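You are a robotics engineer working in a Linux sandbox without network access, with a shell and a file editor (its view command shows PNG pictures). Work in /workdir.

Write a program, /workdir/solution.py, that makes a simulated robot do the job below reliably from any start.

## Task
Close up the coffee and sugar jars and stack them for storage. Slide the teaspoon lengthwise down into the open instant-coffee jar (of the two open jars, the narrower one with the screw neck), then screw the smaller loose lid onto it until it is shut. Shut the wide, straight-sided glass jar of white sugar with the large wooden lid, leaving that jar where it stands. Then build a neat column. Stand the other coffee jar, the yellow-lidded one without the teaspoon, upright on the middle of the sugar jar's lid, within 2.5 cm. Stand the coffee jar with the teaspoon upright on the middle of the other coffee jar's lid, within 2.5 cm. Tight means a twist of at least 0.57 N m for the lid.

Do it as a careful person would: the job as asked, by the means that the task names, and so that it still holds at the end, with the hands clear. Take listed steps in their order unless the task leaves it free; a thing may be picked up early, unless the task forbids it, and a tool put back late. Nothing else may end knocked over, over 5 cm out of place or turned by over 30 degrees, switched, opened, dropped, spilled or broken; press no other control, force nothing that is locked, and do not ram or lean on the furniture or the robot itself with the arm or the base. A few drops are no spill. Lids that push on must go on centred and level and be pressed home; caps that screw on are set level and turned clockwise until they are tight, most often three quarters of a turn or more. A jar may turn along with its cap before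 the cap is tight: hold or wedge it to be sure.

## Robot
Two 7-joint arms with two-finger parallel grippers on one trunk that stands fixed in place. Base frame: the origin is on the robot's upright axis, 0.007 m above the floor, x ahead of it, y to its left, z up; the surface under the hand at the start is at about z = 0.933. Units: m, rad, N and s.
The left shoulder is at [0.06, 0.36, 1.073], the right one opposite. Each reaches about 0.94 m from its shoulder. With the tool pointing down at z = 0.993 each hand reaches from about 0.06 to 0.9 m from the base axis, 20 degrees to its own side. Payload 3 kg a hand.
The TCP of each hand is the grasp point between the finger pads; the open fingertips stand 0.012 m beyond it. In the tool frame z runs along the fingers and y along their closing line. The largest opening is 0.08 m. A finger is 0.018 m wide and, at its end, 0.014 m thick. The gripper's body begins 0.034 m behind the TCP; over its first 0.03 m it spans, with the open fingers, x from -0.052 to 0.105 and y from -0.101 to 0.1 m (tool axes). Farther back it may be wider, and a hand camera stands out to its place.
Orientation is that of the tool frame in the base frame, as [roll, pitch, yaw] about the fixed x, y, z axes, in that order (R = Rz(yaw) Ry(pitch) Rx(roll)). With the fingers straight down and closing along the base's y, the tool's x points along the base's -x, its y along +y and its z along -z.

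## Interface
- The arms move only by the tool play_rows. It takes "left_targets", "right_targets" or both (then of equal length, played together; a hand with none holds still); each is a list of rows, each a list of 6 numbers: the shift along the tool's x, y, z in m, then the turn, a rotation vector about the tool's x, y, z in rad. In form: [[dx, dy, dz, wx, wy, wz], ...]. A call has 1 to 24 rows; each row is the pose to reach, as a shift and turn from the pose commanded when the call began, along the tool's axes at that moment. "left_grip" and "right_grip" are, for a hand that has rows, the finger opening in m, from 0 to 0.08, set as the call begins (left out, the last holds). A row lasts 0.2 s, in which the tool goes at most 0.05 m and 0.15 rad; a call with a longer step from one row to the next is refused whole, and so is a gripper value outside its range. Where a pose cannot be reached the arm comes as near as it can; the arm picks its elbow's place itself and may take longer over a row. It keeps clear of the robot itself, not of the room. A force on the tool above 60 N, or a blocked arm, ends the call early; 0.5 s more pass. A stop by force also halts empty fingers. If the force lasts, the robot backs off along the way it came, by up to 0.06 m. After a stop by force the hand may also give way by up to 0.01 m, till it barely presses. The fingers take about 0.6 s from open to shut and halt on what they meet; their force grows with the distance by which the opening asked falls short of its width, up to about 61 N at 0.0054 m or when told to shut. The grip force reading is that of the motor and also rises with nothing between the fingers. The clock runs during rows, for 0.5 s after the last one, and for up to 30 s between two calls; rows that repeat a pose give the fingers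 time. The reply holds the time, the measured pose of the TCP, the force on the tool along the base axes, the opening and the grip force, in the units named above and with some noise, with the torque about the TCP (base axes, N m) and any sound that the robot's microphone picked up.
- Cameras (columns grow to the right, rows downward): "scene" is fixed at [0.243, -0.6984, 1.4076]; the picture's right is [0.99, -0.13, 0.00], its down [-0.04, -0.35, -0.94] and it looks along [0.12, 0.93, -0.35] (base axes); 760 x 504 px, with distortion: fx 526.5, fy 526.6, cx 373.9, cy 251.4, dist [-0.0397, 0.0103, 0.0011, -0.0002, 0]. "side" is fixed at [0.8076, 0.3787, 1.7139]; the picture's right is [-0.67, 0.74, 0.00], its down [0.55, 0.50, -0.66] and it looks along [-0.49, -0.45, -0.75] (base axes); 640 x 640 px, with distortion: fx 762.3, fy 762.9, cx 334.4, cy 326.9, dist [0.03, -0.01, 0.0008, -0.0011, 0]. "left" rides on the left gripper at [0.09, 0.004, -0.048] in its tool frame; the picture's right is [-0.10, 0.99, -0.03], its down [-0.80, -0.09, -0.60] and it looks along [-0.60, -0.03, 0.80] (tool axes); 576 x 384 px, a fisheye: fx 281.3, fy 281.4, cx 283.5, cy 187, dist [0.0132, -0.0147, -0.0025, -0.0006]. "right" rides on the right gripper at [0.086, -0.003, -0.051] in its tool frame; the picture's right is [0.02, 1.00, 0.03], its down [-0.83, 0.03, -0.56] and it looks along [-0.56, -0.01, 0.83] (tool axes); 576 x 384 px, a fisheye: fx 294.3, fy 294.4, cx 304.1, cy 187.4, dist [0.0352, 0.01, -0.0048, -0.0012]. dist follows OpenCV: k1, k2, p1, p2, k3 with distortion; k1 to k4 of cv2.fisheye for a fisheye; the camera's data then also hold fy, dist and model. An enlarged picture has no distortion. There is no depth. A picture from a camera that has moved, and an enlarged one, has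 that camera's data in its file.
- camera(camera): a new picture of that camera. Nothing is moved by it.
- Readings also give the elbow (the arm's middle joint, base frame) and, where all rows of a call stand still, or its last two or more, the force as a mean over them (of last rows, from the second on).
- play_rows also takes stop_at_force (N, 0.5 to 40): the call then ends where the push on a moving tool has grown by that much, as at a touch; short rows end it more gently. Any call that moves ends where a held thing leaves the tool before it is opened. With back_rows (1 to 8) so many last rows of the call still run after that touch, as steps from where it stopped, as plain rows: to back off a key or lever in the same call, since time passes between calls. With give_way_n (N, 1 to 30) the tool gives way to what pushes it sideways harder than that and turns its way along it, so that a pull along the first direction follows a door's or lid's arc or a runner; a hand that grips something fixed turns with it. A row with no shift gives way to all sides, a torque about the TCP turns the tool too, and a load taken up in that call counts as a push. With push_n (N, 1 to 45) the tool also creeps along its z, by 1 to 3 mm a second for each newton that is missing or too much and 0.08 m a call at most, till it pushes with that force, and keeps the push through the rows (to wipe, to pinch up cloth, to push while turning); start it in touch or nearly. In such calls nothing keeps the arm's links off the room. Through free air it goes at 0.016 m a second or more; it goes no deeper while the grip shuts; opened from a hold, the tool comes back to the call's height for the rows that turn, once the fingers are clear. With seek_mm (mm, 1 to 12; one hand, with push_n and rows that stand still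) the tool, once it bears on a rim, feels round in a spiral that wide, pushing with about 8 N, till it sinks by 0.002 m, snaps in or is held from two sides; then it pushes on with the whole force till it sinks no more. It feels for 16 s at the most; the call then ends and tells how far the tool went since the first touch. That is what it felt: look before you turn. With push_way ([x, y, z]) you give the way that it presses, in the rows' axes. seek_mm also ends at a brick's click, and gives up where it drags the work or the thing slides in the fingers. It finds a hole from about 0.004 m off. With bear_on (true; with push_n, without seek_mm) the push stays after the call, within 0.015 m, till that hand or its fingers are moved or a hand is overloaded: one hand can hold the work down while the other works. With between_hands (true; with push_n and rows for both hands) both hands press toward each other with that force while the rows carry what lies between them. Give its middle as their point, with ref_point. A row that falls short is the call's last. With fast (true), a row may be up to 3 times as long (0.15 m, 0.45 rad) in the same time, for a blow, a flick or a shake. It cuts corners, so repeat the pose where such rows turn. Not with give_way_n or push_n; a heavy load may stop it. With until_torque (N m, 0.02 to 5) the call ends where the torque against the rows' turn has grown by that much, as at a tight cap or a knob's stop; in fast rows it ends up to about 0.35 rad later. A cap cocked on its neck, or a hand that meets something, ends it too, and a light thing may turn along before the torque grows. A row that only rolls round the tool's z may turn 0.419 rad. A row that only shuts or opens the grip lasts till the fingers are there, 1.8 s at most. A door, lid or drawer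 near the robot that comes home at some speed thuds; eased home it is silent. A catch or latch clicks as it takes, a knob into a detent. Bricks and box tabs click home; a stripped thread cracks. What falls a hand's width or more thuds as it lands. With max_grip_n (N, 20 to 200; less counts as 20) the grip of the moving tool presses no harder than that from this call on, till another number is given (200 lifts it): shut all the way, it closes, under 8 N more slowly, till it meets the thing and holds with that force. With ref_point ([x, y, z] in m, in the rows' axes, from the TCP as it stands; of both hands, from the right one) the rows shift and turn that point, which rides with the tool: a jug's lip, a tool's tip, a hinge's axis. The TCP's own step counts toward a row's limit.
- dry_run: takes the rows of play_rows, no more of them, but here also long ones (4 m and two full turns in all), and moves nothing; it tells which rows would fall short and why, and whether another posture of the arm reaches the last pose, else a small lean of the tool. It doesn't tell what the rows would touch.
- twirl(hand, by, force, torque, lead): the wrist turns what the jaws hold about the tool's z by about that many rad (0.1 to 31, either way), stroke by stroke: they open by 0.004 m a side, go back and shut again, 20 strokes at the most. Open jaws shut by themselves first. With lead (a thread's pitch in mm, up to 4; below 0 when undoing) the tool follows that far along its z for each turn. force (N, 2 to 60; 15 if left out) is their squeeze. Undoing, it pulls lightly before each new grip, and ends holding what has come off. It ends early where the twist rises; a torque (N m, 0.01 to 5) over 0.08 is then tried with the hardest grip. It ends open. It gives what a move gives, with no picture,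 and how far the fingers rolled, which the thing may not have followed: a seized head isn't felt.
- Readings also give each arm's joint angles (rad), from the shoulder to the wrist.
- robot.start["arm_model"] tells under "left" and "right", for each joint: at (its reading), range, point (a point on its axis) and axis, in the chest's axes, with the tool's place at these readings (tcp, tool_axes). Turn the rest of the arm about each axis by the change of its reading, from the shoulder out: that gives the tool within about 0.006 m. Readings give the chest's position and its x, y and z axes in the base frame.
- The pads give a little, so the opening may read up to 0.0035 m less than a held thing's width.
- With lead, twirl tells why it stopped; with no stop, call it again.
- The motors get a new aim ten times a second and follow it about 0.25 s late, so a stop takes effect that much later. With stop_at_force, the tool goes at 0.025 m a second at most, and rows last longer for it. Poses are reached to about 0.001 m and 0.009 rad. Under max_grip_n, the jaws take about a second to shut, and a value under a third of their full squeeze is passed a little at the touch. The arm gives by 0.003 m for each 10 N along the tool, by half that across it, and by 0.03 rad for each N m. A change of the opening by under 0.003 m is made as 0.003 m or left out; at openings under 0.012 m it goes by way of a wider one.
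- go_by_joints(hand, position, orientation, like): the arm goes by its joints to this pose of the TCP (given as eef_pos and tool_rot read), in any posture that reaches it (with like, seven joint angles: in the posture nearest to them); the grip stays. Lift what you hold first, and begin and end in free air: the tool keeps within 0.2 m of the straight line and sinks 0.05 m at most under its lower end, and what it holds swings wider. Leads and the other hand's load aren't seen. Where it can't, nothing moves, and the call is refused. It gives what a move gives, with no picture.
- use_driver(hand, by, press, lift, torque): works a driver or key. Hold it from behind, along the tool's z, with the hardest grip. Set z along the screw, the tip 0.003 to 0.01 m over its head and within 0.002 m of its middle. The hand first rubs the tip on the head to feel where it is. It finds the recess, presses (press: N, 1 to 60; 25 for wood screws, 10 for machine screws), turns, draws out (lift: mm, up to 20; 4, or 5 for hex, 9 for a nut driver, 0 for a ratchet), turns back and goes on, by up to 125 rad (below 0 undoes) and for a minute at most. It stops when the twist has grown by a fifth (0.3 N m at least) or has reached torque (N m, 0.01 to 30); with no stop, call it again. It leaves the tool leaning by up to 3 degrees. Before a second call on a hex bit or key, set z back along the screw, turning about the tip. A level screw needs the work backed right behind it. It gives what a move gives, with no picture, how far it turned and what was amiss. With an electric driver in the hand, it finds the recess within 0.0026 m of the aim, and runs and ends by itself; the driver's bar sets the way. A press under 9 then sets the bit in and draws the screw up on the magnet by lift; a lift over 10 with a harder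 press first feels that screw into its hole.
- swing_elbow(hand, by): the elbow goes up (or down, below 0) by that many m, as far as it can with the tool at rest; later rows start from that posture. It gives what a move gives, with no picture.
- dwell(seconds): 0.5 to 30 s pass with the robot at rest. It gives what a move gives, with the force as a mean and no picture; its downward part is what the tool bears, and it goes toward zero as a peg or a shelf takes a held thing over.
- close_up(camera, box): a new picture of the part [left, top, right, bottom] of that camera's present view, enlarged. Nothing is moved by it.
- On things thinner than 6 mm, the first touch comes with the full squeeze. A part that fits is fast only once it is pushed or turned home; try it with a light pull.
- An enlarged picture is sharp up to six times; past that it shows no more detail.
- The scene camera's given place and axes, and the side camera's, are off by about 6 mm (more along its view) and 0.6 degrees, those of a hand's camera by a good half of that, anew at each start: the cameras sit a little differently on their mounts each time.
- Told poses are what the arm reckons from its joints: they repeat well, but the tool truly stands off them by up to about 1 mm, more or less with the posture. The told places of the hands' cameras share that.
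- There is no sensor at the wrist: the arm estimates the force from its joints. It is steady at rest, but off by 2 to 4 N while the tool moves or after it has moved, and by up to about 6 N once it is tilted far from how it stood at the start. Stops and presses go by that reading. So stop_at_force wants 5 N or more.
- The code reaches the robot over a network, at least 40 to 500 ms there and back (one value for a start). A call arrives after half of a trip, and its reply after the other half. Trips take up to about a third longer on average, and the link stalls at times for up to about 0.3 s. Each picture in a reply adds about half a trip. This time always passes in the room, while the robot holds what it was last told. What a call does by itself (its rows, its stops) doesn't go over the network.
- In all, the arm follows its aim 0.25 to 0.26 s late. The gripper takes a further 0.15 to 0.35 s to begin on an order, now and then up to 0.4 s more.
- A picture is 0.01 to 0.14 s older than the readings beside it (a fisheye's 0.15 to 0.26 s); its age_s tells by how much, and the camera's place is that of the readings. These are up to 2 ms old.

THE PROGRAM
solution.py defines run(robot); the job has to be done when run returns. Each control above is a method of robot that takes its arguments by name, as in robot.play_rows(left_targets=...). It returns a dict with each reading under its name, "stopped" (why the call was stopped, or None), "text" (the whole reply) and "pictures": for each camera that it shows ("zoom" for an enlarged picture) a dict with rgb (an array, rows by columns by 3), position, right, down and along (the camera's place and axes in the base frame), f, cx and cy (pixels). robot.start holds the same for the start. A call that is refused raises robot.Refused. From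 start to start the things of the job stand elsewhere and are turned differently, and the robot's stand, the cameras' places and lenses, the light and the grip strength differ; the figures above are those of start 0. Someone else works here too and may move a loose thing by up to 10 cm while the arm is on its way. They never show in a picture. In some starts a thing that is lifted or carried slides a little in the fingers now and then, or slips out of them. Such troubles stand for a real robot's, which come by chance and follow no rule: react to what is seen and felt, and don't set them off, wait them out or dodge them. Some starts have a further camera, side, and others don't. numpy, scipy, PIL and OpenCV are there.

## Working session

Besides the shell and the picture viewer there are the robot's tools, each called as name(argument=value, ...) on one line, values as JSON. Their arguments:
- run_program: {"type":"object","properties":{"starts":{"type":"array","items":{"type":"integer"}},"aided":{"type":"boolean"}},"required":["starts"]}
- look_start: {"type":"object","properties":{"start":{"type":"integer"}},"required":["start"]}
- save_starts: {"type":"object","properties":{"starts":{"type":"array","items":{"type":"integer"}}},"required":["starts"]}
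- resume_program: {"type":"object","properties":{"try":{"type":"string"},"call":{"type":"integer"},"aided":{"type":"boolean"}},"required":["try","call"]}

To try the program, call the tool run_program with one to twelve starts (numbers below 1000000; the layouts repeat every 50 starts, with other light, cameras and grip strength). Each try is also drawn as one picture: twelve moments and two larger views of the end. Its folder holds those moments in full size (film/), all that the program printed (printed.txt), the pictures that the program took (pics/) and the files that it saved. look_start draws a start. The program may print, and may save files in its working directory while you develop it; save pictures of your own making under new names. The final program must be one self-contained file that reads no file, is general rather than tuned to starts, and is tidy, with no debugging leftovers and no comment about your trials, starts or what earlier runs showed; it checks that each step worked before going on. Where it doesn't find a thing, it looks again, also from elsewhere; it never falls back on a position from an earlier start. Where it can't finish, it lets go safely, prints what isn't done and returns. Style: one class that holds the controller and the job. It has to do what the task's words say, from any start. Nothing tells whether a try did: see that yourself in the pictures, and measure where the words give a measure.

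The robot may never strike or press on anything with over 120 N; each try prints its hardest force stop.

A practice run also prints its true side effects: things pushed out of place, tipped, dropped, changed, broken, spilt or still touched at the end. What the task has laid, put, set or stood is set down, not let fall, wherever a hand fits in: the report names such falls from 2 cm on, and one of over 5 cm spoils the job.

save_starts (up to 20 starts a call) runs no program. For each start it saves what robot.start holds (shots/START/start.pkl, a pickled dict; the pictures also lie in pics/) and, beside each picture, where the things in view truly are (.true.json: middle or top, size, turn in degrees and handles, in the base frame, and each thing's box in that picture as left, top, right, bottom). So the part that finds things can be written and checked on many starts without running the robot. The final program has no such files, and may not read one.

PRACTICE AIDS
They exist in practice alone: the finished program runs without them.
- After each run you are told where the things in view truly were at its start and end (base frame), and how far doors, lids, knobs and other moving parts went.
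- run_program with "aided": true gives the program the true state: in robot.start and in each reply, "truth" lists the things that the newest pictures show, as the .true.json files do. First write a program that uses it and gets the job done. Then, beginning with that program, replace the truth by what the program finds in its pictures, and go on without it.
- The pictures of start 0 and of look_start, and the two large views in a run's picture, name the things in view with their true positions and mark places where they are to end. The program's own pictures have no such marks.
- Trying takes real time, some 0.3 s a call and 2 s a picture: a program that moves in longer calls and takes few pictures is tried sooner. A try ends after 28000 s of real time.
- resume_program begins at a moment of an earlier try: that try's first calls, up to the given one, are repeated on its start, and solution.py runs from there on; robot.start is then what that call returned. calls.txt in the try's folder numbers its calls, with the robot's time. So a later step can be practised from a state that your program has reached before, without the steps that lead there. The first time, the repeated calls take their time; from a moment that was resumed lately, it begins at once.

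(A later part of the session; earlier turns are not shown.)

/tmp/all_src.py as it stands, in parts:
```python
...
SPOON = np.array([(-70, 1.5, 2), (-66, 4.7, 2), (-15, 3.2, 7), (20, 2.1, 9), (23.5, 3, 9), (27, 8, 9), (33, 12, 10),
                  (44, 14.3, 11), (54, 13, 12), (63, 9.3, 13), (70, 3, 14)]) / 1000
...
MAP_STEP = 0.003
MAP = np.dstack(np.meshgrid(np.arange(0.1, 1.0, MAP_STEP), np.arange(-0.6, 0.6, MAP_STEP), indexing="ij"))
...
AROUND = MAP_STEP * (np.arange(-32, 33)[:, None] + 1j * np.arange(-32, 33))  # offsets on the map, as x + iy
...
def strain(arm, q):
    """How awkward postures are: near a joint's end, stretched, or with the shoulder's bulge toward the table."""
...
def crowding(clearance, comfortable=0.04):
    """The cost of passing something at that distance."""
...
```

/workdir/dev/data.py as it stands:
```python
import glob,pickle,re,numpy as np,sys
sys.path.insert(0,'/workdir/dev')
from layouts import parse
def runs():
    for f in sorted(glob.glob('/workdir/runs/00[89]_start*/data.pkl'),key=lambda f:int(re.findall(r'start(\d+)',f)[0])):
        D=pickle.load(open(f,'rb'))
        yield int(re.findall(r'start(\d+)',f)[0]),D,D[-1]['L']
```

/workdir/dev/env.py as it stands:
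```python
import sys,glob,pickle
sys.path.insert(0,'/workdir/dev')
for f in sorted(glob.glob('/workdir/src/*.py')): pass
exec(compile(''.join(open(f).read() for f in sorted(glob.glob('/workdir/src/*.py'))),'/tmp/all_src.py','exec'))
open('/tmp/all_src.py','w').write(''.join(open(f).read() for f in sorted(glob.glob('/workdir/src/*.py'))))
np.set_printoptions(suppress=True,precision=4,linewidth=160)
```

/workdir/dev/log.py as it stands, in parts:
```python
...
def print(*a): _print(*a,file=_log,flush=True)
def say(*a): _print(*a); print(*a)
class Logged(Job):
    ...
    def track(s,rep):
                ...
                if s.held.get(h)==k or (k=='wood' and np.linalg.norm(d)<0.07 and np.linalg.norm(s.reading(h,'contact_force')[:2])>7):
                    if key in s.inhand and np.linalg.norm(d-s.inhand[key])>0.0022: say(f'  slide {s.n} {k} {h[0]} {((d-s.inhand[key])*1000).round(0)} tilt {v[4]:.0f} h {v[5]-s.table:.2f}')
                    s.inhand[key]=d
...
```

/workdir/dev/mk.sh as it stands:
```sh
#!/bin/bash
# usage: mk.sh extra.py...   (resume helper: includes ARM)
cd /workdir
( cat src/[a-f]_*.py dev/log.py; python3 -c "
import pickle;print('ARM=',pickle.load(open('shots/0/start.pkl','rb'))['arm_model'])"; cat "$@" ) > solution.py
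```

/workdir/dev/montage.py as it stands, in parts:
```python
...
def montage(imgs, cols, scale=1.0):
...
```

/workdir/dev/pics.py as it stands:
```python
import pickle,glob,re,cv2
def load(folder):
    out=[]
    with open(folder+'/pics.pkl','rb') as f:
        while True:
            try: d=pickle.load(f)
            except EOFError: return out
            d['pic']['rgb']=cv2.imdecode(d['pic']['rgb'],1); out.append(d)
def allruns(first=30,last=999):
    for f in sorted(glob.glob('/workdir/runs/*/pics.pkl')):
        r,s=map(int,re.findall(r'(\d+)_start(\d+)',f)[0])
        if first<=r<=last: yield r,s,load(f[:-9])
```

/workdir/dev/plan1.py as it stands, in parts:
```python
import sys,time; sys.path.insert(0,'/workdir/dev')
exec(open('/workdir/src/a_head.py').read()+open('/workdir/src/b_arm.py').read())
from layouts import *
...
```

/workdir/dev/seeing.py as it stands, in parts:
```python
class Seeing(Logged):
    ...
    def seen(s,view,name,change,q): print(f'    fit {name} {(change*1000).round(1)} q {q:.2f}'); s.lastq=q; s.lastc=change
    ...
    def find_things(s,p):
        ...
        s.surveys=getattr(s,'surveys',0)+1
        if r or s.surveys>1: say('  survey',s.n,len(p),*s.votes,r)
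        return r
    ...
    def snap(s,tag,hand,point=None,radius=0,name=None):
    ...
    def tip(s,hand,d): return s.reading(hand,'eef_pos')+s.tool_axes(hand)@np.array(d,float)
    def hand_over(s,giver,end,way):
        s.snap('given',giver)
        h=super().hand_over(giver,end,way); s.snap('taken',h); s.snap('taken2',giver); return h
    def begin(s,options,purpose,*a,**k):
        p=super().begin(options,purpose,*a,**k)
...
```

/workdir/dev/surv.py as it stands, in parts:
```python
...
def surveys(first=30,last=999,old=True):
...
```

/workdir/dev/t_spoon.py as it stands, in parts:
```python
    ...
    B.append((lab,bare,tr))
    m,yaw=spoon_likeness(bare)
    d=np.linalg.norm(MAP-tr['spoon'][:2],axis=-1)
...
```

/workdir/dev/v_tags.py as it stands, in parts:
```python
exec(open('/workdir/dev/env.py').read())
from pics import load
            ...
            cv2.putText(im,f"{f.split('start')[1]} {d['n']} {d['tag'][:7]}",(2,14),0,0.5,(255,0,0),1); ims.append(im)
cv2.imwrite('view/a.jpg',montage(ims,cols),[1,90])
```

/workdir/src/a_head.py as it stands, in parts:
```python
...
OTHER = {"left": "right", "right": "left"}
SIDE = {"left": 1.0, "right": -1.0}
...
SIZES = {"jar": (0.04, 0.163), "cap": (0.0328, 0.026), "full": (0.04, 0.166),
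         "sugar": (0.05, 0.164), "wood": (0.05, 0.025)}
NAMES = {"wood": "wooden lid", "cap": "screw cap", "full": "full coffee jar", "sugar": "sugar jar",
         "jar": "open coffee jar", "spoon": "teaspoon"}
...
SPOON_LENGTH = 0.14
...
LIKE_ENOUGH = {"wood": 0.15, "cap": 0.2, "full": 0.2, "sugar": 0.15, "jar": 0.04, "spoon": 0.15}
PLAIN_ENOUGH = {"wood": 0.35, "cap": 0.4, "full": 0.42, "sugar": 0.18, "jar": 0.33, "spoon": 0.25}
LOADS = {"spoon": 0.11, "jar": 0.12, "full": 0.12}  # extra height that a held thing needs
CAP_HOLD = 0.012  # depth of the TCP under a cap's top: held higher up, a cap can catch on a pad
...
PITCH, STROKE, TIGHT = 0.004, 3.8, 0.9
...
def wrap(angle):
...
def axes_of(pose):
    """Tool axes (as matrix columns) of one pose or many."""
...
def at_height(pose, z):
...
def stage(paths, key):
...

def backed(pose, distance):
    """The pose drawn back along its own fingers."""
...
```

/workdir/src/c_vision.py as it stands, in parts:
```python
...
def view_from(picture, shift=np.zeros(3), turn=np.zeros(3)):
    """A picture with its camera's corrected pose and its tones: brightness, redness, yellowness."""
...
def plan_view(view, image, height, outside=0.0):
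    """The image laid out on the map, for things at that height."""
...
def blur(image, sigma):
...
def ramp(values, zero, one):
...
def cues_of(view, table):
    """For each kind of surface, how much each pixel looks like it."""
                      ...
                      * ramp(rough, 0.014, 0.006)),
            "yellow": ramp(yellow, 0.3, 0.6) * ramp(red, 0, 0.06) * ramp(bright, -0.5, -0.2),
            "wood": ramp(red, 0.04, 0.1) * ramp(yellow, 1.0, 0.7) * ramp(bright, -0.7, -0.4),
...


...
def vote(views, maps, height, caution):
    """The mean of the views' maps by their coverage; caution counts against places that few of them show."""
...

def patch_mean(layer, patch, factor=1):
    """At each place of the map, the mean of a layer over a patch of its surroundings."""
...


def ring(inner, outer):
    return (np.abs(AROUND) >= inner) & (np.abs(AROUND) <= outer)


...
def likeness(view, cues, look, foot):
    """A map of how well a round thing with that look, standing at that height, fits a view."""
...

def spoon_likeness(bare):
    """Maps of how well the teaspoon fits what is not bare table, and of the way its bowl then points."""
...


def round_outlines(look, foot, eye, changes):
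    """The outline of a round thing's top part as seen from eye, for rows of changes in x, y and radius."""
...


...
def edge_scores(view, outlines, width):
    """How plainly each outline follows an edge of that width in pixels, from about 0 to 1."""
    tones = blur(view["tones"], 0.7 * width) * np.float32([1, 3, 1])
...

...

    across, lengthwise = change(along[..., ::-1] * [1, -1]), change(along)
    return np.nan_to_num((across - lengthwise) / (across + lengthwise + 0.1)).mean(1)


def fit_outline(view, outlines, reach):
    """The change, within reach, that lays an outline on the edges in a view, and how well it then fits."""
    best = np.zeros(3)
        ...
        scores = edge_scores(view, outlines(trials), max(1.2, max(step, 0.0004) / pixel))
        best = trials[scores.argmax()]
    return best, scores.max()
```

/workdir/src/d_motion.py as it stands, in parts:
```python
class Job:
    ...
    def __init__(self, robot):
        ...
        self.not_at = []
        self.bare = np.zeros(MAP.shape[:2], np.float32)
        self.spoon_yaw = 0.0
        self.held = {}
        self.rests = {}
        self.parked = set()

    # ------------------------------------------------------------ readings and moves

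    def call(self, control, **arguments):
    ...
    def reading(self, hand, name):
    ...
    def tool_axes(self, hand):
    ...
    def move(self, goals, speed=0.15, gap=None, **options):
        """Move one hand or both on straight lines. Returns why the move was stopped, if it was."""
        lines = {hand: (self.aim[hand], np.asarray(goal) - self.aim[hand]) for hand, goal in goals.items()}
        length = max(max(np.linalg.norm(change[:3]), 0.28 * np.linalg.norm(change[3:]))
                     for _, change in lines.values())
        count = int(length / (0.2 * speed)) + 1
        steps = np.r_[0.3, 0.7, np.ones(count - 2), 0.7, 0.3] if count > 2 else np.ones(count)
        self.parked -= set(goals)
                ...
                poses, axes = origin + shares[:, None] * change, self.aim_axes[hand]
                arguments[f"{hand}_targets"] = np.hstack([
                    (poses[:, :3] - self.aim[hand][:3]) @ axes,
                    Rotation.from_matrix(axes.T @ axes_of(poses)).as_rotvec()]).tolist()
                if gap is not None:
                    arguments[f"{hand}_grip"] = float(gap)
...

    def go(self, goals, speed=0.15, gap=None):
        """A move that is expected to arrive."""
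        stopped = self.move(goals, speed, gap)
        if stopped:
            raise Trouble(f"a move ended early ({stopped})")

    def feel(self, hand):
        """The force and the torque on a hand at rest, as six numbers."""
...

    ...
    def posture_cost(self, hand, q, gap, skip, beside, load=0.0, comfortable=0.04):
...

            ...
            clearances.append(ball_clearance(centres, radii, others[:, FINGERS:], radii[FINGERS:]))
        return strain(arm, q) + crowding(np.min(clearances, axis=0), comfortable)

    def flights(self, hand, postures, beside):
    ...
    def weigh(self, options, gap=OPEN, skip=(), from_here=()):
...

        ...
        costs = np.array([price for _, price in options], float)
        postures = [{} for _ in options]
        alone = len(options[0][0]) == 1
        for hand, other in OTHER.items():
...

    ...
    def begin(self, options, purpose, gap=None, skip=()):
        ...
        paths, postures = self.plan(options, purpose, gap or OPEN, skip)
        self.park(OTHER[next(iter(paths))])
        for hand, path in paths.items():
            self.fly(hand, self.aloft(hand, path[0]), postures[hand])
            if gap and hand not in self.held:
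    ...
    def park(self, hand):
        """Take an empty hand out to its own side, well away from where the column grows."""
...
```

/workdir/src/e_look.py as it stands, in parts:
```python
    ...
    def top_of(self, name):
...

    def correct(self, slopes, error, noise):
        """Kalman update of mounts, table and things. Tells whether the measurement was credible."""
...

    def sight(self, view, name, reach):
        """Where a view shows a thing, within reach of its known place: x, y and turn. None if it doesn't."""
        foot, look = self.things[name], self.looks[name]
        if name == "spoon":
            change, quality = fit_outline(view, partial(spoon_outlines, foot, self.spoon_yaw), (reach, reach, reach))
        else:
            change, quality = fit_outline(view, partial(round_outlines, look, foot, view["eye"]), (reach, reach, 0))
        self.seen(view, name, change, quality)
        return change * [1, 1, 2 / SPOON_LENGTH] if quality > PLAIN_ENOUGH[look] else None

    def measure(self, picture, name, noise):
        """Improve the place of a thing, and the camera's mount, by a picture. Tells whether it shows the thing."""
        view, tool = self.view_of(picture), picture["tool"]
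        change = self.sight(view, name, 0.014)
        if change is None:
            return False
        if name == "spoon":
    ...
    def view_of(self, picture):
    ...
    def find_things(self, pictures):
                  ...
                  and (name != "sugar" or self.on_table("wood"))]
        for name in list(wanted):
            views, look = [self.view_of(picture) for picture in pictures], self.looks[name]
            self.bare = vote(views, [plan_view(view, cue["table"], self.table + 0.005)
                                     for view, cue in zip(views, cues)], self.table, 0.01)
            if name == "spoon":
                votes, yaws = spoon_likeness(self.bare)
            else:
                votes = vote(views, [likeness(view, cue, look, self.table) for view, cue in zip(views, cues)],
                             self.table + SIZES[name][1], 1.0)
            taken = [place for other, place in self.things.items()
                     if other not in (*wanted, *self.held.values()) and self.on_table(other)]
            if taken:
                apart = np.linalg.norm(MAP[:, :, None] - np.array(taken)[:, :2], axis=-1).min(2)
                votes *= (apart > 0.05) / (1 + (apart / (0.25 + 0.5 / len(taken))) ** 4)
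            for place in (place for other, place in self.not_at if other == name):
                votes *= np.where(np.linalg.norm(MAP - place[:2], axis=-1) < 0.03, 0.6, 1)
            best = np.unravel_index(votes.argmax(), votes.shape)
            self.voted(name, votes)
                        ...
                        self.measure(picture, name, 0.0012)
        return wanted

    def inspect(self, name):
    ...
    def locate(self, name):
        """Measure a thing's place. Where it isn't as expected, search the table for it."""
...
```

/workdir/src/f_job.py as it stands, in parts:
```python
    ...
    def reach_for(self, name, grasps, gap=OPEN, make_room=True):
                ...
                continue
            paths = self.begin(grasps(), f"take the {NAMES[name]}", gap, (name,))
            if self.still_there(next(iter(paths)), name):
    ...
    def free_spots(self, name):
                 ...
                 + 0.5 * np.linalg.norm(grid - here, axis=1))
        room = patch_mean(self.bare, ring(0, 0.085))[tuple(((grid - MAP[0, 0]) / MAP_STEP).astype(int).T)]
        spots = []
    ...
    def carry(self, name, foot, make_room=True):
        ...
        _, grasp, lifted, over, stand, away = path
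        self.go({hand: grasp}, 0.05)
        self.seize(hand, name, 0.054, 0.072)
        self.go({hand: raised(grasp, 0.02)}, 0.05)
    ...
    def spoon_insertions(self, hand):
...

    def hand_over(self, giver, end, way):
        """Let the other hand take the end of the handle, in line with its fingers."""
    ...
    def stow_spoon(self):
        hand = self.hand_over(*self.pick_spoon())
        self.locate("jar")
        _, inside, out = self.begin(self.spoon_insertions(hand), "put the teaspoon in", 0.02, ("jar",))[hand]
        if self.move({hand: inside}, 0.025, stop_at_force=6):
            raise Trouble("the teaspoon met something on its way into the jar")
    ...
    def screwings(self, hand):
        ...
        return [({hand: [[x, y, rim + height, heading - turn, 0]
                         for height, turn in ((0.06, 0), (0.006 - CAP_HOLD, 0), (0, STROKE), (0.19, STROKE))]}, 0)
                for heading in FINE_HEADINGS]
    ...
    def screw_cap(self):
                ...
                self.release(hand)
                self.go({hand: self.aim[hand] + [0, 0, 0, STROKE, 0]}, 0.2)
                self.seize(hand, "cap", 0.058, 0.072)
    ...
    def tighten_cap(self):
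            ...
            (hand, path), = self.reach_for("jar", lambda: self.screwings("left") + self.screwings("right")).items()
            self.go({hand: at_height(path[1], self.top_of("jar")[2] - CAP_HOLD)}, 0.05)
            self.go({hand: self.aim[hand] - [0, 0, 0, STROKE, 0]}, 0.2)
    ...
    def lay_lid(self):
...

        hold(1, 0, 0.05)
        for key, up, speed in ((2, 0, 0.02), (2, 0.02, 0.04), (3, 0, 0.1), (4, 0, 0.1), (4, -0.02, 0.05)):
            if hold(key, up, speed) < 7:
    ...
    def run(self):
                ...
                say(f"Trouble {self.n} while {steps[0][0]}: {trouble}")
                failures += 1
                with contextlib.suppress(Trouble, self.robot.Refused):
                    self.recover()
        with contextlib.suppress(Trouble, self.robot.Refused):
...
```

```bash
cd /workdir && sed -n '/^sunk/,/plan put the/p' runs/031_start0/log.txt | grep -v "~ spoon\|~ jar\|dwell" | cut -c1-185 | sed 's/play_r//' | tr -s ' '
```

```text
sunk 0.0033999999999998476
124 223s l [0.3723 0.1735 1.107 ] h-38 t0 F[-0.1 -0.4 -4.4] Tz 0.02 g 0.0655 
 ~ cap [0.372 0.174 1.106] yaw -123 tilt 0 z [1.093 1.119] in l [-1. -0. 1.]
125 225s l [0.3728 0.1733 1.2824] h-38 t0 F[-0.5 1.4 -4.6] Tz -0.09 g 0.0655 
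 ~ cap [0.372 0.174 1.282] yaw -123 tilt 0 z [1.269 1.295] in l [-1. -0. 0.]
 plan hold the jar with both hands: best 0.42 ok 23/78 cpu 10
126 229s l [0.3959 0.0266 1.3078] h40 t0 F[-0.4 1.5 -3.6] Tz -0.13 g 0.0655 
 ~ cap [0.395 0.026 1.307] yaw -46 tilt 0 z [1.294 1.32 ] in l [-1. -0. 1.]
127 232s l [ 0.4207 -0.1202 1.3328] h117 t0 F[-1.4 1.1 -3.7] Tz 0.16 g 0.0655 
 ~ cap [ 0.421 -0.121 1.332] yaw 31 tilt 0 z [1.319 1.345] in l [-1. -0. 1.]
128 236s go_by_ r [ 0.487 -0.2509 1.2468] h297 t-90 F[-2.4 1.2 -1.3] Tz -0.16 g 0.0134 
 ~ cap [ 0.421 -0.121 1.332] yaw 32 tilt 0 z [1.319 1.345] in l [-1. -0. 0.]
129 239s r [ 0.4231 -0.1258 1.2467] h297 t-90 F[-0.7 1.9 -0.2] Tz 0.14 g 0.0799 
130 241s r [ 0.4235 -0.126 1.2467] h297 t-90 F[-0.1 2.4 -0.2] Tz 0.16 g 0.0737 
132 244s l [ 0.4206 -0.1202 1.332 ] h116 t0 F[ 0.4 1.2 -3.4] Tz 0.17 g 0.0655 | r [ 0.4237 -0.126 1.246 ] h296 t-90 F[-1.3 2.1 0.2] Tz -0.03 g 0.0737 STOP stopped in row 4 
 ~ cap [ 0.421 -0.121 1.331] yaw 31 tilt 0 z [1.318 1.345] in l [-1. 0. 1.] in r [-85. -0. 6.]
133 245s l [ 0.4205 -0.1202 1.3322] h116 t0 F[-0.8 1.6 -4. ] Tz 0.27 g 0.0655 | r [ 0.4236 -0.1261 1.2463] h296 t-90 F[-0.8 2. 0.5] Tz -0.2 g 0.0737 
 ~ cap [ 0.421 -0.121 1.332] yaw 31 tilt 0 z [1.318 1.345] in l [-1. 0. 0.] in r [-86. -0. 6.]
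torque 0.185
136 248s l [ 0.4208 -0.1204 1.3321] h115 t0 F[-0.4 1.8 -3.2] Tz 0.24 g 0.0655 | r [ 0.4237 -0.1262 1.2462] h296 t-90 F[-0.6 1.7 -0.2] Tz -0.22 g 0.0737 
 ~ cap [ 0.421 -0.121 1.331] yaw 31 tilt 0 z [1.318 1.345] in l [-1. -0. 1.] in r [-85. 0. 6.]
torque 0.59
139 251s l [ 0.4209 -0.1205 1.3321] h115 t0 F[-0.6 1. -3. ] Tz 0.6 g 0.0655 | r [ 0.4238 -0.1262 1.2462] h295 t-90 F[-0.3 2.3 -0.1] Tz -0.54 g 0.0737 
 ~ cap [ 0.421 -0.121 1.331] yaw 30 tilt 0 z [1.318 1.345] in l [-0. -0. 1.] in r [-85. 0. 6.]
torque 0.64
 ~ cap [ 0.421 -0.121 1.331] yaw 31 tilt 0 z [1.318 1.345] in l [-0. -0. 1.] in r [-85. 0. 6.]
142 254s l [ 0.4207 -0.1204 1.3323] h114 t0 F[ 0. 0.6 -3.4] Tz 0.85 g 0.0655 | r [ 0.4236 -0.1261 1.2464] h295 t-90 F[-0.7 1.8 0.3] Tz -0.83 g 0.0737 
 ~ cap [ 0.421 -0.121 1.332] yaw 30 tilt 0 z [1.319 1.345] in l [-1. 0. 0.] in r [-86. -0. 6.]
torque 0.9099999999999999
145 258s l [ 0.4206 -0.1203 1.3324] h114 t0 F[ 0.4 0.6 -4.2] Tz 1.0 g 0.0655 | r [ 0.4235 -0.126 1.2464] h295 t-90 F[-1. 1.8 0.8] Tz -0.98 g 0.0737 
torque 1.13
 ~ cap [ 0.421 -0.121 1.331] yaw 30 tilt 0 z [1.318 1.345] in l [-1. 0. 1.] in r [-85. -0. 6.]
148 262s l [ 0.4202 -0.1208 1.3328] h113 t0 F[-0.9 1.5 -3.9] Tz 0.1 g 0.0655 | r [ 0.4239 -0.1259 1.2461] h296 t-90 F[0. 1.4 0. ] Tz 0.2 g 0.0785 
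 ~ cap [ 0.421 -0.121 1.332] yaw 29 tilt 0 z [1.319 1.345] in l [-0. 1. 1.] in r [-86. -0. 6.]
149 263s l [ 0.4204 -0.121 1.3326] h113 t0 F[-1.1 1.5 -4. ] Tz 0.08 g 0.0653 | r [ 0.4238 -0.126 1.2461] h296 t-90 F[0. 1.4 0. ] Tz 0.21 g 0.0785 
 ~ cap [ 0.421 -0.121 1.332] yaw 30 tilt 0 z [1.319 1.345] in l [-0. 1. 1.] in r [-86. -0. 6.]
150 266s r [ 0.4857 -0.2512 1.2468] h296 t-90 F[-1.1 2.7 0. ] Tz 0.08 g 0.0785 
 plan park an arm: best 0.57 ok 2/4 cpu 11
151 270s go_by_ r [ 0.3604 -0.4996 1.3832] h151 t-0 F[ 2.6 0.7 -0.5] Tz 0.15 g 0.0785 
 plan put the open coffee jar down: best 0.00 ok 24/25 cpu 11
```

```bash
cd /workdir && python3 - <<'EOF'
p='src/c_vision.py'; s=open(p).read()
old=s[s.index('def spoon_likeness'):s.index('def round_outlines')]
new='''def spoon_likeness(bare, smooth):
    """Maps of how well the teaspoon fits what glints on the table, and of the way its bowl then points."""
    bare, smooth, yaws, maps = ramp(bare, 0.15, 0.7), ramp(smooth, 0.15, 0.7), np.radians(np.arange(0, 360, 8)), []
    for yaw in yaws:
        along, across = (part(AROUND * np.exp(-1j * yaw)) for part in (np.real, np.imag))
        inside = abs(across) < np.interp(along, *SPOON.T[:2], left=-1, right=-1) + 0.001
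        stem, bowl = (1 - patch_mean(smooth, inside & part) for part in (along < 0.015, abs(across) > 0.007))
        left, right = (patch_mean(bare, (abs(along + 0.022) < 0.028) & (abs(across - aside) < 0.005))
                       for aside in (0.018, -0.018))
        ahead, behind = (patch_mean(smooth, (abs(along - end) < 0.005) & (abs(across) < 0.01)) for end in (0.085, -0.085))
        maps.append(stem * bowl * left * right * (0.2 + 0.8 * ahead) * (0.4 + 0.6 * behind))
    return np.max(maps, axis=0), yaws[np.argmax(maps, axis=0)]


def relief(views, cues, table):
    """A map of how high things on the table may reach: as far up as the views see no bare table behind."""
    on_table = np.maximum.accumulate(blur(cue_map(views, cues, "table", table), 5) > 0.8).astype(np.uint8)
    hidden, heights = on_table > 0, np.zeros(on_table.shape, np.float32)
    for height in (0.015, 0.03, 0.05, 0.08, 0.11, 0.15, 0.2, 0.25):
        hidden = cv2.dilate(hidden.astype(np.uint8), np.ones((5, 5))) * on_table > 0
        hidden &= blur(vote(views, [1 - plan_view(view, cue["table"], table + height)
                                    for view, cue in zip(views, cues)], table + height, 0.05), 1.5) > 0.75
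        heights[hidden] = height
    return heights


'''
s=s.replace(old,new)
s=s.replace('''def patch_mean(''','''def cue_map(views, cues, cue, height):
    return vote(views, [plan_view(view, its[cue], height) for view, its in zip(views, cues)], height, 0.01)


def patch_mean(''',1)
s=s.replace('''            "yellow": ramp(yellow''','''            "smooth": ramp(rough, 0.022, 0.008),
            "yellow": ramp(yellow''',1)
s=s.replace('''"""How plainly each outline follows an edge''','''"""How plainly each point of the outlines follows an edge''')
s=s.replace("(across + lengthwise + 0.1)).mean(1)","(across + lengthwise + 0.1))")
s=s.replace('''        best = trials[scores.argmax()]
    return best, scores.max()''','''        winner = scores.mean(1).argmax()
        best = trials[winner]
    return best, scores[winner]''')
s=s.replace("and how well it then fits.","and its points' scores.")
open(p,'w').write(s)
EOF
cat > dev/t_spoon3.py <<'EOF'
exec(open('/workdir/dev/env.py').read())
from pics import allruns
from data import runs
S=[]
for s,D,L in runs():
    for d in D:
        if d['tag']=='spoon': S.append((s,view_from(d['pic']),np.r_[L['spoon'][:2],L['T']],L['spoon'][2],True))
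for r,s,D in allruns():
    for d in [d for d in D if d['name']=='spoon' and d['tag']!='survey'][:14]:
        S.append((s,view_from(d['pic'],*(d['mount'][d['pic']['hand']].reshape(2,3)@d['pic']['tool'].T)),d['things']['spoon'],d['yaw'],np.linalg.norm(d['things']['spoon'][:2]-d['tr']['spoon'][:2])<0.012))
R={True:[],False:[]}
for s,v,foot,yaw,ok in S:
    for flip in(0,np.pi):
        c,q=fit_outline(v,partial(spoon_outlines,foot,yaw+flip),(0.014,)*3)
        R[bool(ok and not flip)].append((q.mean(),*q.reshape(3,-1).mean(1),q.reshape(3,-1).mean(1).min()))
for k in R: print(k,len(R[k])); print(np.percentile(R[k],[0,10,50,90,100],axis=0).round(2))
EOF
python3 dev/t_spoon3.py
cat > dev/v_relief.py <<'EOF'
exec(open('/workdir/dev/env.py').read())
from surv import surveys
from montage import montage
import time
ims=[]
for lab,P,tr,T in surveys(old=False):
    if lab=='30/18': continue
    V=[view_from(p) for p in P]; C=[cues_of(v,T) for v in V]; t=time.time()
    h=relief(V,C,T); 
    im=cv2.applyColorMap((np.sqrt(h/0.25)*255).astype(np.uint8),cv2.COLORMAP_JET)
    for k,v in tr.items(): cv2.putText(im,k[:2],tuple(((v[:2]-MAP[0,0])/MAP_STEP).astype(int)[::-1].tolist()),0,0.4,(255,255,255),1)
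    ims.append(im)
print(time.time()-t)
cv2.imwrite('view/a.jpg',montage(ims,3),[1,90])
EOF
python3 dev/v_relief.py
```

```text
True 30
[[0.15 0.14 0.02 0.22 0.02]
 [0.29 0.18 0.3  0.29 0.17]
 [0.47 0.46 0.45 0.45 0.41]
 [0.5  0.58 0.5  0.53 0.46]
 [0.53 0.61 0.55 0.55 0.49]]
False 56
[[ 0.09  0.05 -0.04  0.08 -0.04]
 [ 0.12  0.15  0.02  0.11  0.02]
 [ 0.21  0.31  0.11  0.3   0.1 ]
 [ 0.35  0.58  0.17  0.37  0.16]
 [ 0.5   0.62  0.48  0.47  0.47]]
0.832761287689209
```

View /workdir/view/a.jpg

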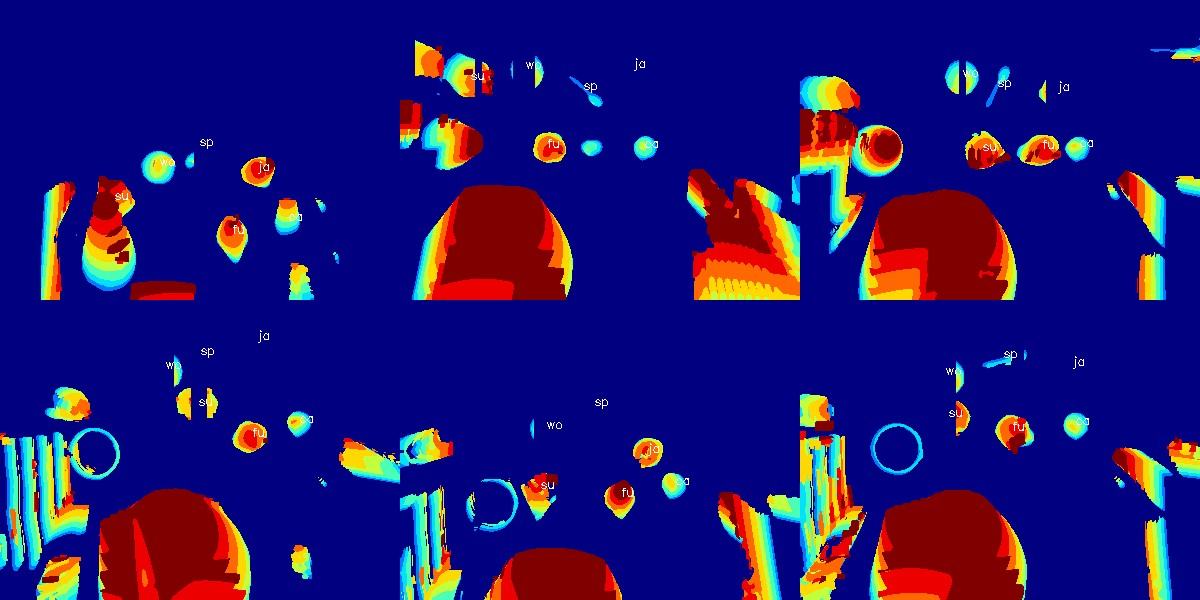

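```bash
cd /workdir && python3 - <<'EOF'
def sub(s,a,b):
    assert s.count(a)==1,(s.count(a),a); return s.replace(a,b)
p='src/c_vision.py'; s=open(p).read()
old=s[s.index('def relief'):s.index('def round_outlines')]
s=sub(s,old,'''def clutter_of(bare, known):
    """A map of the places on the table that are close to something other than the known things."""
    _, labels, sizes, _ = cv2.connectedComponentsWithStats(np.uint8(blur(bare, 2) > 0.6))
    border = cv2.convexHull(cv2.findNonZero(np.uint8(labels == 1 + sizes[1:, -1].argmax())))
    covered = cv2.fillConvexPoly(np.zeros_like(bare), border, 1) * (blur(bare, 1) < 0.3) * (distance_map(known) > 0.08)
    return cv2.dilate(covered, np.uint8(ring(0, 0.025)))


''')
s=sub(s,'''def ring(''','''def distance_map(places):
    return np.linalg.norm(MAP[:, :, None] - np.reshape(places, (-1, 3))[:, :2], axis=-1).min(2, initial=1.0)


def ring(''')
open(p,'w').write(s)

p='src/e_look.py'; s=open(p).read()
old=s[s.index('    def sight'):s.index('    def measure')]
s=sub(s,old,'''    def sight(self, view, name, reach):
        """Where a view shows a thing, within reach of its known place: x, y and turn. None if it doesn't."""
        foot, look, fits = self.things[name], self.looks[name], []
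        if name == "spoon":
            for flip in (0, np.pi):
                change, scores = fit_outline(view, partial(spoon_outlines, foot, self.spoon_yaw + flip), [reach] * 3)
                bowl = np.split(scores, 3)[1]
                fits.append((min(scores.mean(), bowl.mean()), *change[:2], flip + 2 * change[2] / SPOON_LENGTH))
        else:
            change, scores = fit_outline(view, partial(round_outlines, look, foot, view["eye"]), (reach, reach, 0))
            fits.append((scores.mean(), *change[:2], 0.0))
        quality, *change = max(fits)
        self.seen(view, name, np.array(change), quality)
        return np.array(change) if quality > PLAIN_ENOUGH[look] else None

''')
old=s[s.index('        for name in list(wanted):'):s.index('            best = np.unravel_index')]
s=sub(s,old,'''        for name in list(wanted):
            views, look = [self.view_of(picture) for picture in pictures], self.looks[name]
            self.bare = cue_map(views, cues, "table", self.table + 0.005)
            if name == "spoon":
                votes, yaws = spoon_likeness(self.bare, cue_map(views, cues, "smooth", self.table + 0.005))
            else:
                votes = vote(views, [likeness(view, cue, look, self.table) for view, cue in zip(views, cues)],
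                             self.table + SIZES[name][1], 1.0)
            taken = [place for other, place in self.things.items() if other not in (*wanted, *self.held.values())]
            if taken:
                apart = distance_map(taken)
                votes *= (apart > 0.05) / (1 + (apart / (0.25 + 0.5 / len(taken))) ** 4)
            for place in (place for other, place in self.not_at if other == name):
                votes *= np.where(distance_map(place) < 0.03, 0.6, 1)
''')
s=sub(s,'''        return wanted
''','''        self.clutter = clutter_of(self.bare, list(self.things.values()))
        return wanted
''')
open(p,'w').write(s)

p='src/a_head.py'; s=open(p).read()
s=sub(s,'"jar": 0.33, "spoon": 0.25}','"jar": 0.33, "spoon": 0.24}')
open(p,'w').write(s)

p='src/d_motion.py'; s=open(p).read()
s=sub(s,'''        self.bare = np.zeros(MAP.shape[:2], np.float32)
''','''        self.bare = self.clutter = np.zeros(MAP.shape[:2], np.float32)
''')
s=sub(s,'''        self.parked = set()
''','''        self.parked = set()
        self.last_begun = {}
        self.shunned = []
''')
s=sub(s,'''        length = max(max(np.linalg.norm(change[:3]), 0.28 * np.linalg.norm(change[3:]))
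                     for _, change in lines.values())
        count = int(length / (0.2 * speed)) + 1
''','''        askew = {hand: Rotation.from_matrix(axes_of(self.aim[hand]).T @ self.aim_axes[hand]).as_rotvec()
                 for hand in goals}
        length = max(max(np.linalg.norm(change[:3]), 0.28 * (np.linalg.norm(change[3:]) + np.linalg.norm(askew[hand])))
                     for hand, (_, change) in lines.items())
        count = int(length / (0.2 * speed)) + 1
''')
s=sub(s,'''                arguments[f"{hand}_targets"] = np.hstack([
                    (poses[:, :3] - self.aim[hand][:3]) @ axes,
                    Rotation.from_matrix(axes.T @ axes_of(poses)).as_rotvec()]).tolist()
''','''                rest = Rotation.from_rotvec((1 - shares[:, None] / shares[-1]) * askew.pop(hand, np.zeros(3)))
                turns = (Rotation.from_matrix(axes.T @ axes_of(poses)) * rest).as_rotvec()
                arguments[f"{hand}_targets"] = np.c_[(poses[:, :3] - self.aim[hand][:3]) @ axes, turns].tolist()
''')
s=sub(s,'''    def go(self, goals, speed=0.15, gap=None):
        """A move that is expected to arrive."""
        stopped = self.move(goals, speed, gap)
''','''    def go(self, goals, speed=0.15, gap=None, **options):
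        """A move that is expected to arrive."""
        stopped = self.move(goals, speed, gap, **options)
''')
s=sub(s,'''    def feel(''','''    def creep(self, goals):
        """A slow move through what should be free air."""
        self.go(goals, 0.025, stop_at_force=9)

    def feel(''')
s=sub(s,'''        return strain(arm, q) + crowding(np.min(clearances, axis=0), comfortable)
''','''        low_over_clutter = on_map(self.clutter, centres) * ramp(centres[..., 2] - radii - self.table, 0.12, 0)
        return strain(arm, q) + crowding(np.min(clearances, axis=0), comfortable) + 9 * low_over_clutter.max(1)
''')
s=sub(s,'''        postures = [{} for _ in options]
''','''        for hand, pose in self.shunned:
            costs += [3 * (hand in paths and alike(paths[hand][0], pose)) for paths, _ in options]
        postures = [{} for _ in options]
''')
s=sub(s,'''        self.park(OTHER[next(iter(paths))])
        for hand, path in paths.items():
''','''        paths = {hand: paths[hand] for hand in sorted(paths, key=lambda hand: -SIDE[hand] * paths[hand][0, 1])}
        self.park(OTHER[next(iter(paths))])
        self.last_begun = stage(paths, 0)
        for hand, path in paths.items():
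''')
open(p,'w').write(s)

p='src/a_head.py'; s=open(p).read()
s=sub(s,'''def backed(''','''def alike(pose, other):
    change = np.subtract(pose, other)
    return np.linalg.norm(change[:3]) < 0.04 and np.linalg.norm(wrap(change[3:])) < 0.6


def backed(''')
open(p,'w').write(s)
p='src/c_vision.py'; s=open(p).read()
s=sub(s,'''def distance_map(''','''def on_map(layer, points):
    cells = np.clip((points[..., :2] - MAP[0, 0]) / MAP_STEP, 0, np.array(layer.shape) - 1).astype(int)
    return layer[cells[..., 0], cells[..., 1]]


def distance_map(''')
open(p,'w').write(s)

p='src/f_job.py'; s=open(p).read()
s=sub(s,"patch_mean(self.bare, ring(0, 0.085))[tuple(((grid - MAP[0, 0]) / MAP_STEP).astype(int).T)]","on_map(patch_mean(self.bare, ring(0, 0.085)), grid)")
s=sub(s,'''        self.go({hand: grasp}, 0.05)
        self.seize(hand, name,''','''        self.creep({hand: grasp})
        self.seize(hand, name,''')
s=sub(s,'''        self.go({hand: grasp}, 0.05)
        self.seize(hand, "cap",''','''        self.creep({hand: grasp})
        self.seize(hand, "cap",''')
s=sub(s,'''        hold(1, 0, 0.05)
''','''        self.creep(stage(paths, 1))
''')
s=sub(s,'''self.go({hand: at_height(path[1], self.top_of("jar")[2] - CAP_HOLD)}, 0.05)''','''self.creep({hand: at_height(path[1], self.top_of("jar")[2] - CAP_HOLD)})''')
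s=sub(s,'''        self.locate("jar")
        _, inside, out = self.begin(self.spoon_insertions(hand), "put the teaspoon in", 0.02, ("jar",))[hand]
''','''        _, inside, out = self.reach_for("jar", partial(self.spoon_insertions, hand), 0.02, make_room=False)[hand]
''')
s=sub(s,'''        self.locate("jar")
        self.seat_cap(hand, self.begin(self.screwings(hand), "screw the cap on", skip=("jar",))[hand][1])
''','''        self.seat_cap(hand, self.reach_for("jar", partial(self.screwings, hand), make_room=False)[hand][1])
''')
s=sub(s,"((0.06, 0), (0.006 - CAP_HOLD, 0)","((0.13, 0), (0.006 - CAP_HOLD, 0)")
s=sub(s,"self.go({hand: self.aim[hand] + [0, 0, 0, STROKE, 0]}, 0.2)","self.go({hand: at_height(self.aim[hand], self.top_of(\"jar\")[2] - CAP_HOLD) + [0, 0, 0.001, STROKE, 0]}, 0.2)")
s=sub(s,'f"take the {NAMES[name]}"','f"reach the {NAMES[name]}"')
s=sub(s,'''                failures += 1
''','''                failures += 1
                self.shunned += self.last_begun.items()
''')
open(p,'w').write(s)

p='dev/seeing.py'; s=open(p).read()
old=s[s.index('    def hand_over'):s.index('    def correct')]
s=sub(s,old,'''    def hand_over(s,giver,end,way):
        h=super().hand_over(giver,end,way); s.snap('taken',h)
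        v=s.tr['spoon']; print('  spoon in hand',((v[:3]-s.reading(h,'eef_pos'))@s.tool_axes(h)*1000).round(0)); return h
''')
s=sub(s,"        if r or s.surveys>1: say(","        if (r or s.surveys>1) and s.surveys<6: say(")
open(p,'w').write(s)
p='dev/log.py'; s=open(p).read()
s=sub(s,"if key in s.inhand and np.linalg.norm(d-s.inhand[key])>0.0022:","if key in s.inhand and np.linalg.norm(d-s.inhand[key])>0.0035 and v[5]-s.table>0.005:")
open(p,'w').write(s)
EOF
dev/mk.sh dev/seeing.py && python3 -c "import solution" && sed -i 's/m,yaw=spoon_likeness(bare)/m,yaw=spoon_likeness(bare,cue_map(V,C,"smooth",T+0.005)); clutter_of(bare,[[0.4,0,0]])/' dev/t_spoon.py && python3 dev/t_spoon.py | tr '\n' ';'
```

```text
o0  4mm 0.88/0.26 [ 0.21 -0.47] yaw -1;o1  0mm 0.81/0.38 [ 0.24 -0.06] yaw -2;o3  5mm 0.96/0.39 [0.24 0.44] yaw -3;o5  1mm 0.71/0.25 [0.37 0.11] yaw 3;o7  4mm 0.89/0.29 [0.19 0.27] yaw 1;o9  3mm 0.97/0.38 [ 0.43 -0.52] yaw 1;o10  5mm 0.93/0.24 [ 0.39 -0.54] yaw -2;o11  6mm 0.85/0.26 [0.69 0.23] yaw 4;o13  1mm 0.98/0.26 [ 0.78 -0.21] yaw 5;o18  4mm 0.62/0.31 [ 0.52 -0.39] yaw 0;o20  9mm 0.53/0.26 [ 0.59 -0.3 ] yaw 3;o24  9mm 0.50/0.21 [0.48 0.05] yaw -168;o29  8mm 0.65/0.25 [ 0.67 -0.19] yaw 0;o35  4mm 0.95/0.31 [0.25 0.46] yaw 1;30/11  3mm 0.65/0.21 [ 0.78 -0.31] yaw 4;30/18  8mm 0.79/0.47 [ 0.74 -0.43] yaw 0;30/35  5mm 0.91/0.18 [0.74 0.44] yaw 1;31/0  7mm 0.90/0.34 [0.25 0.49] yaw -1;31/18  7mm 0.80/0.49 [ 0.73 -0.43] yaw 0;31/4  8mm 0.76/0.31 [ 0.76 -0.56] yaw 3;31/6  4mm 0.87/0.30 [ 0.84 -0.45] yaw -1;
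```

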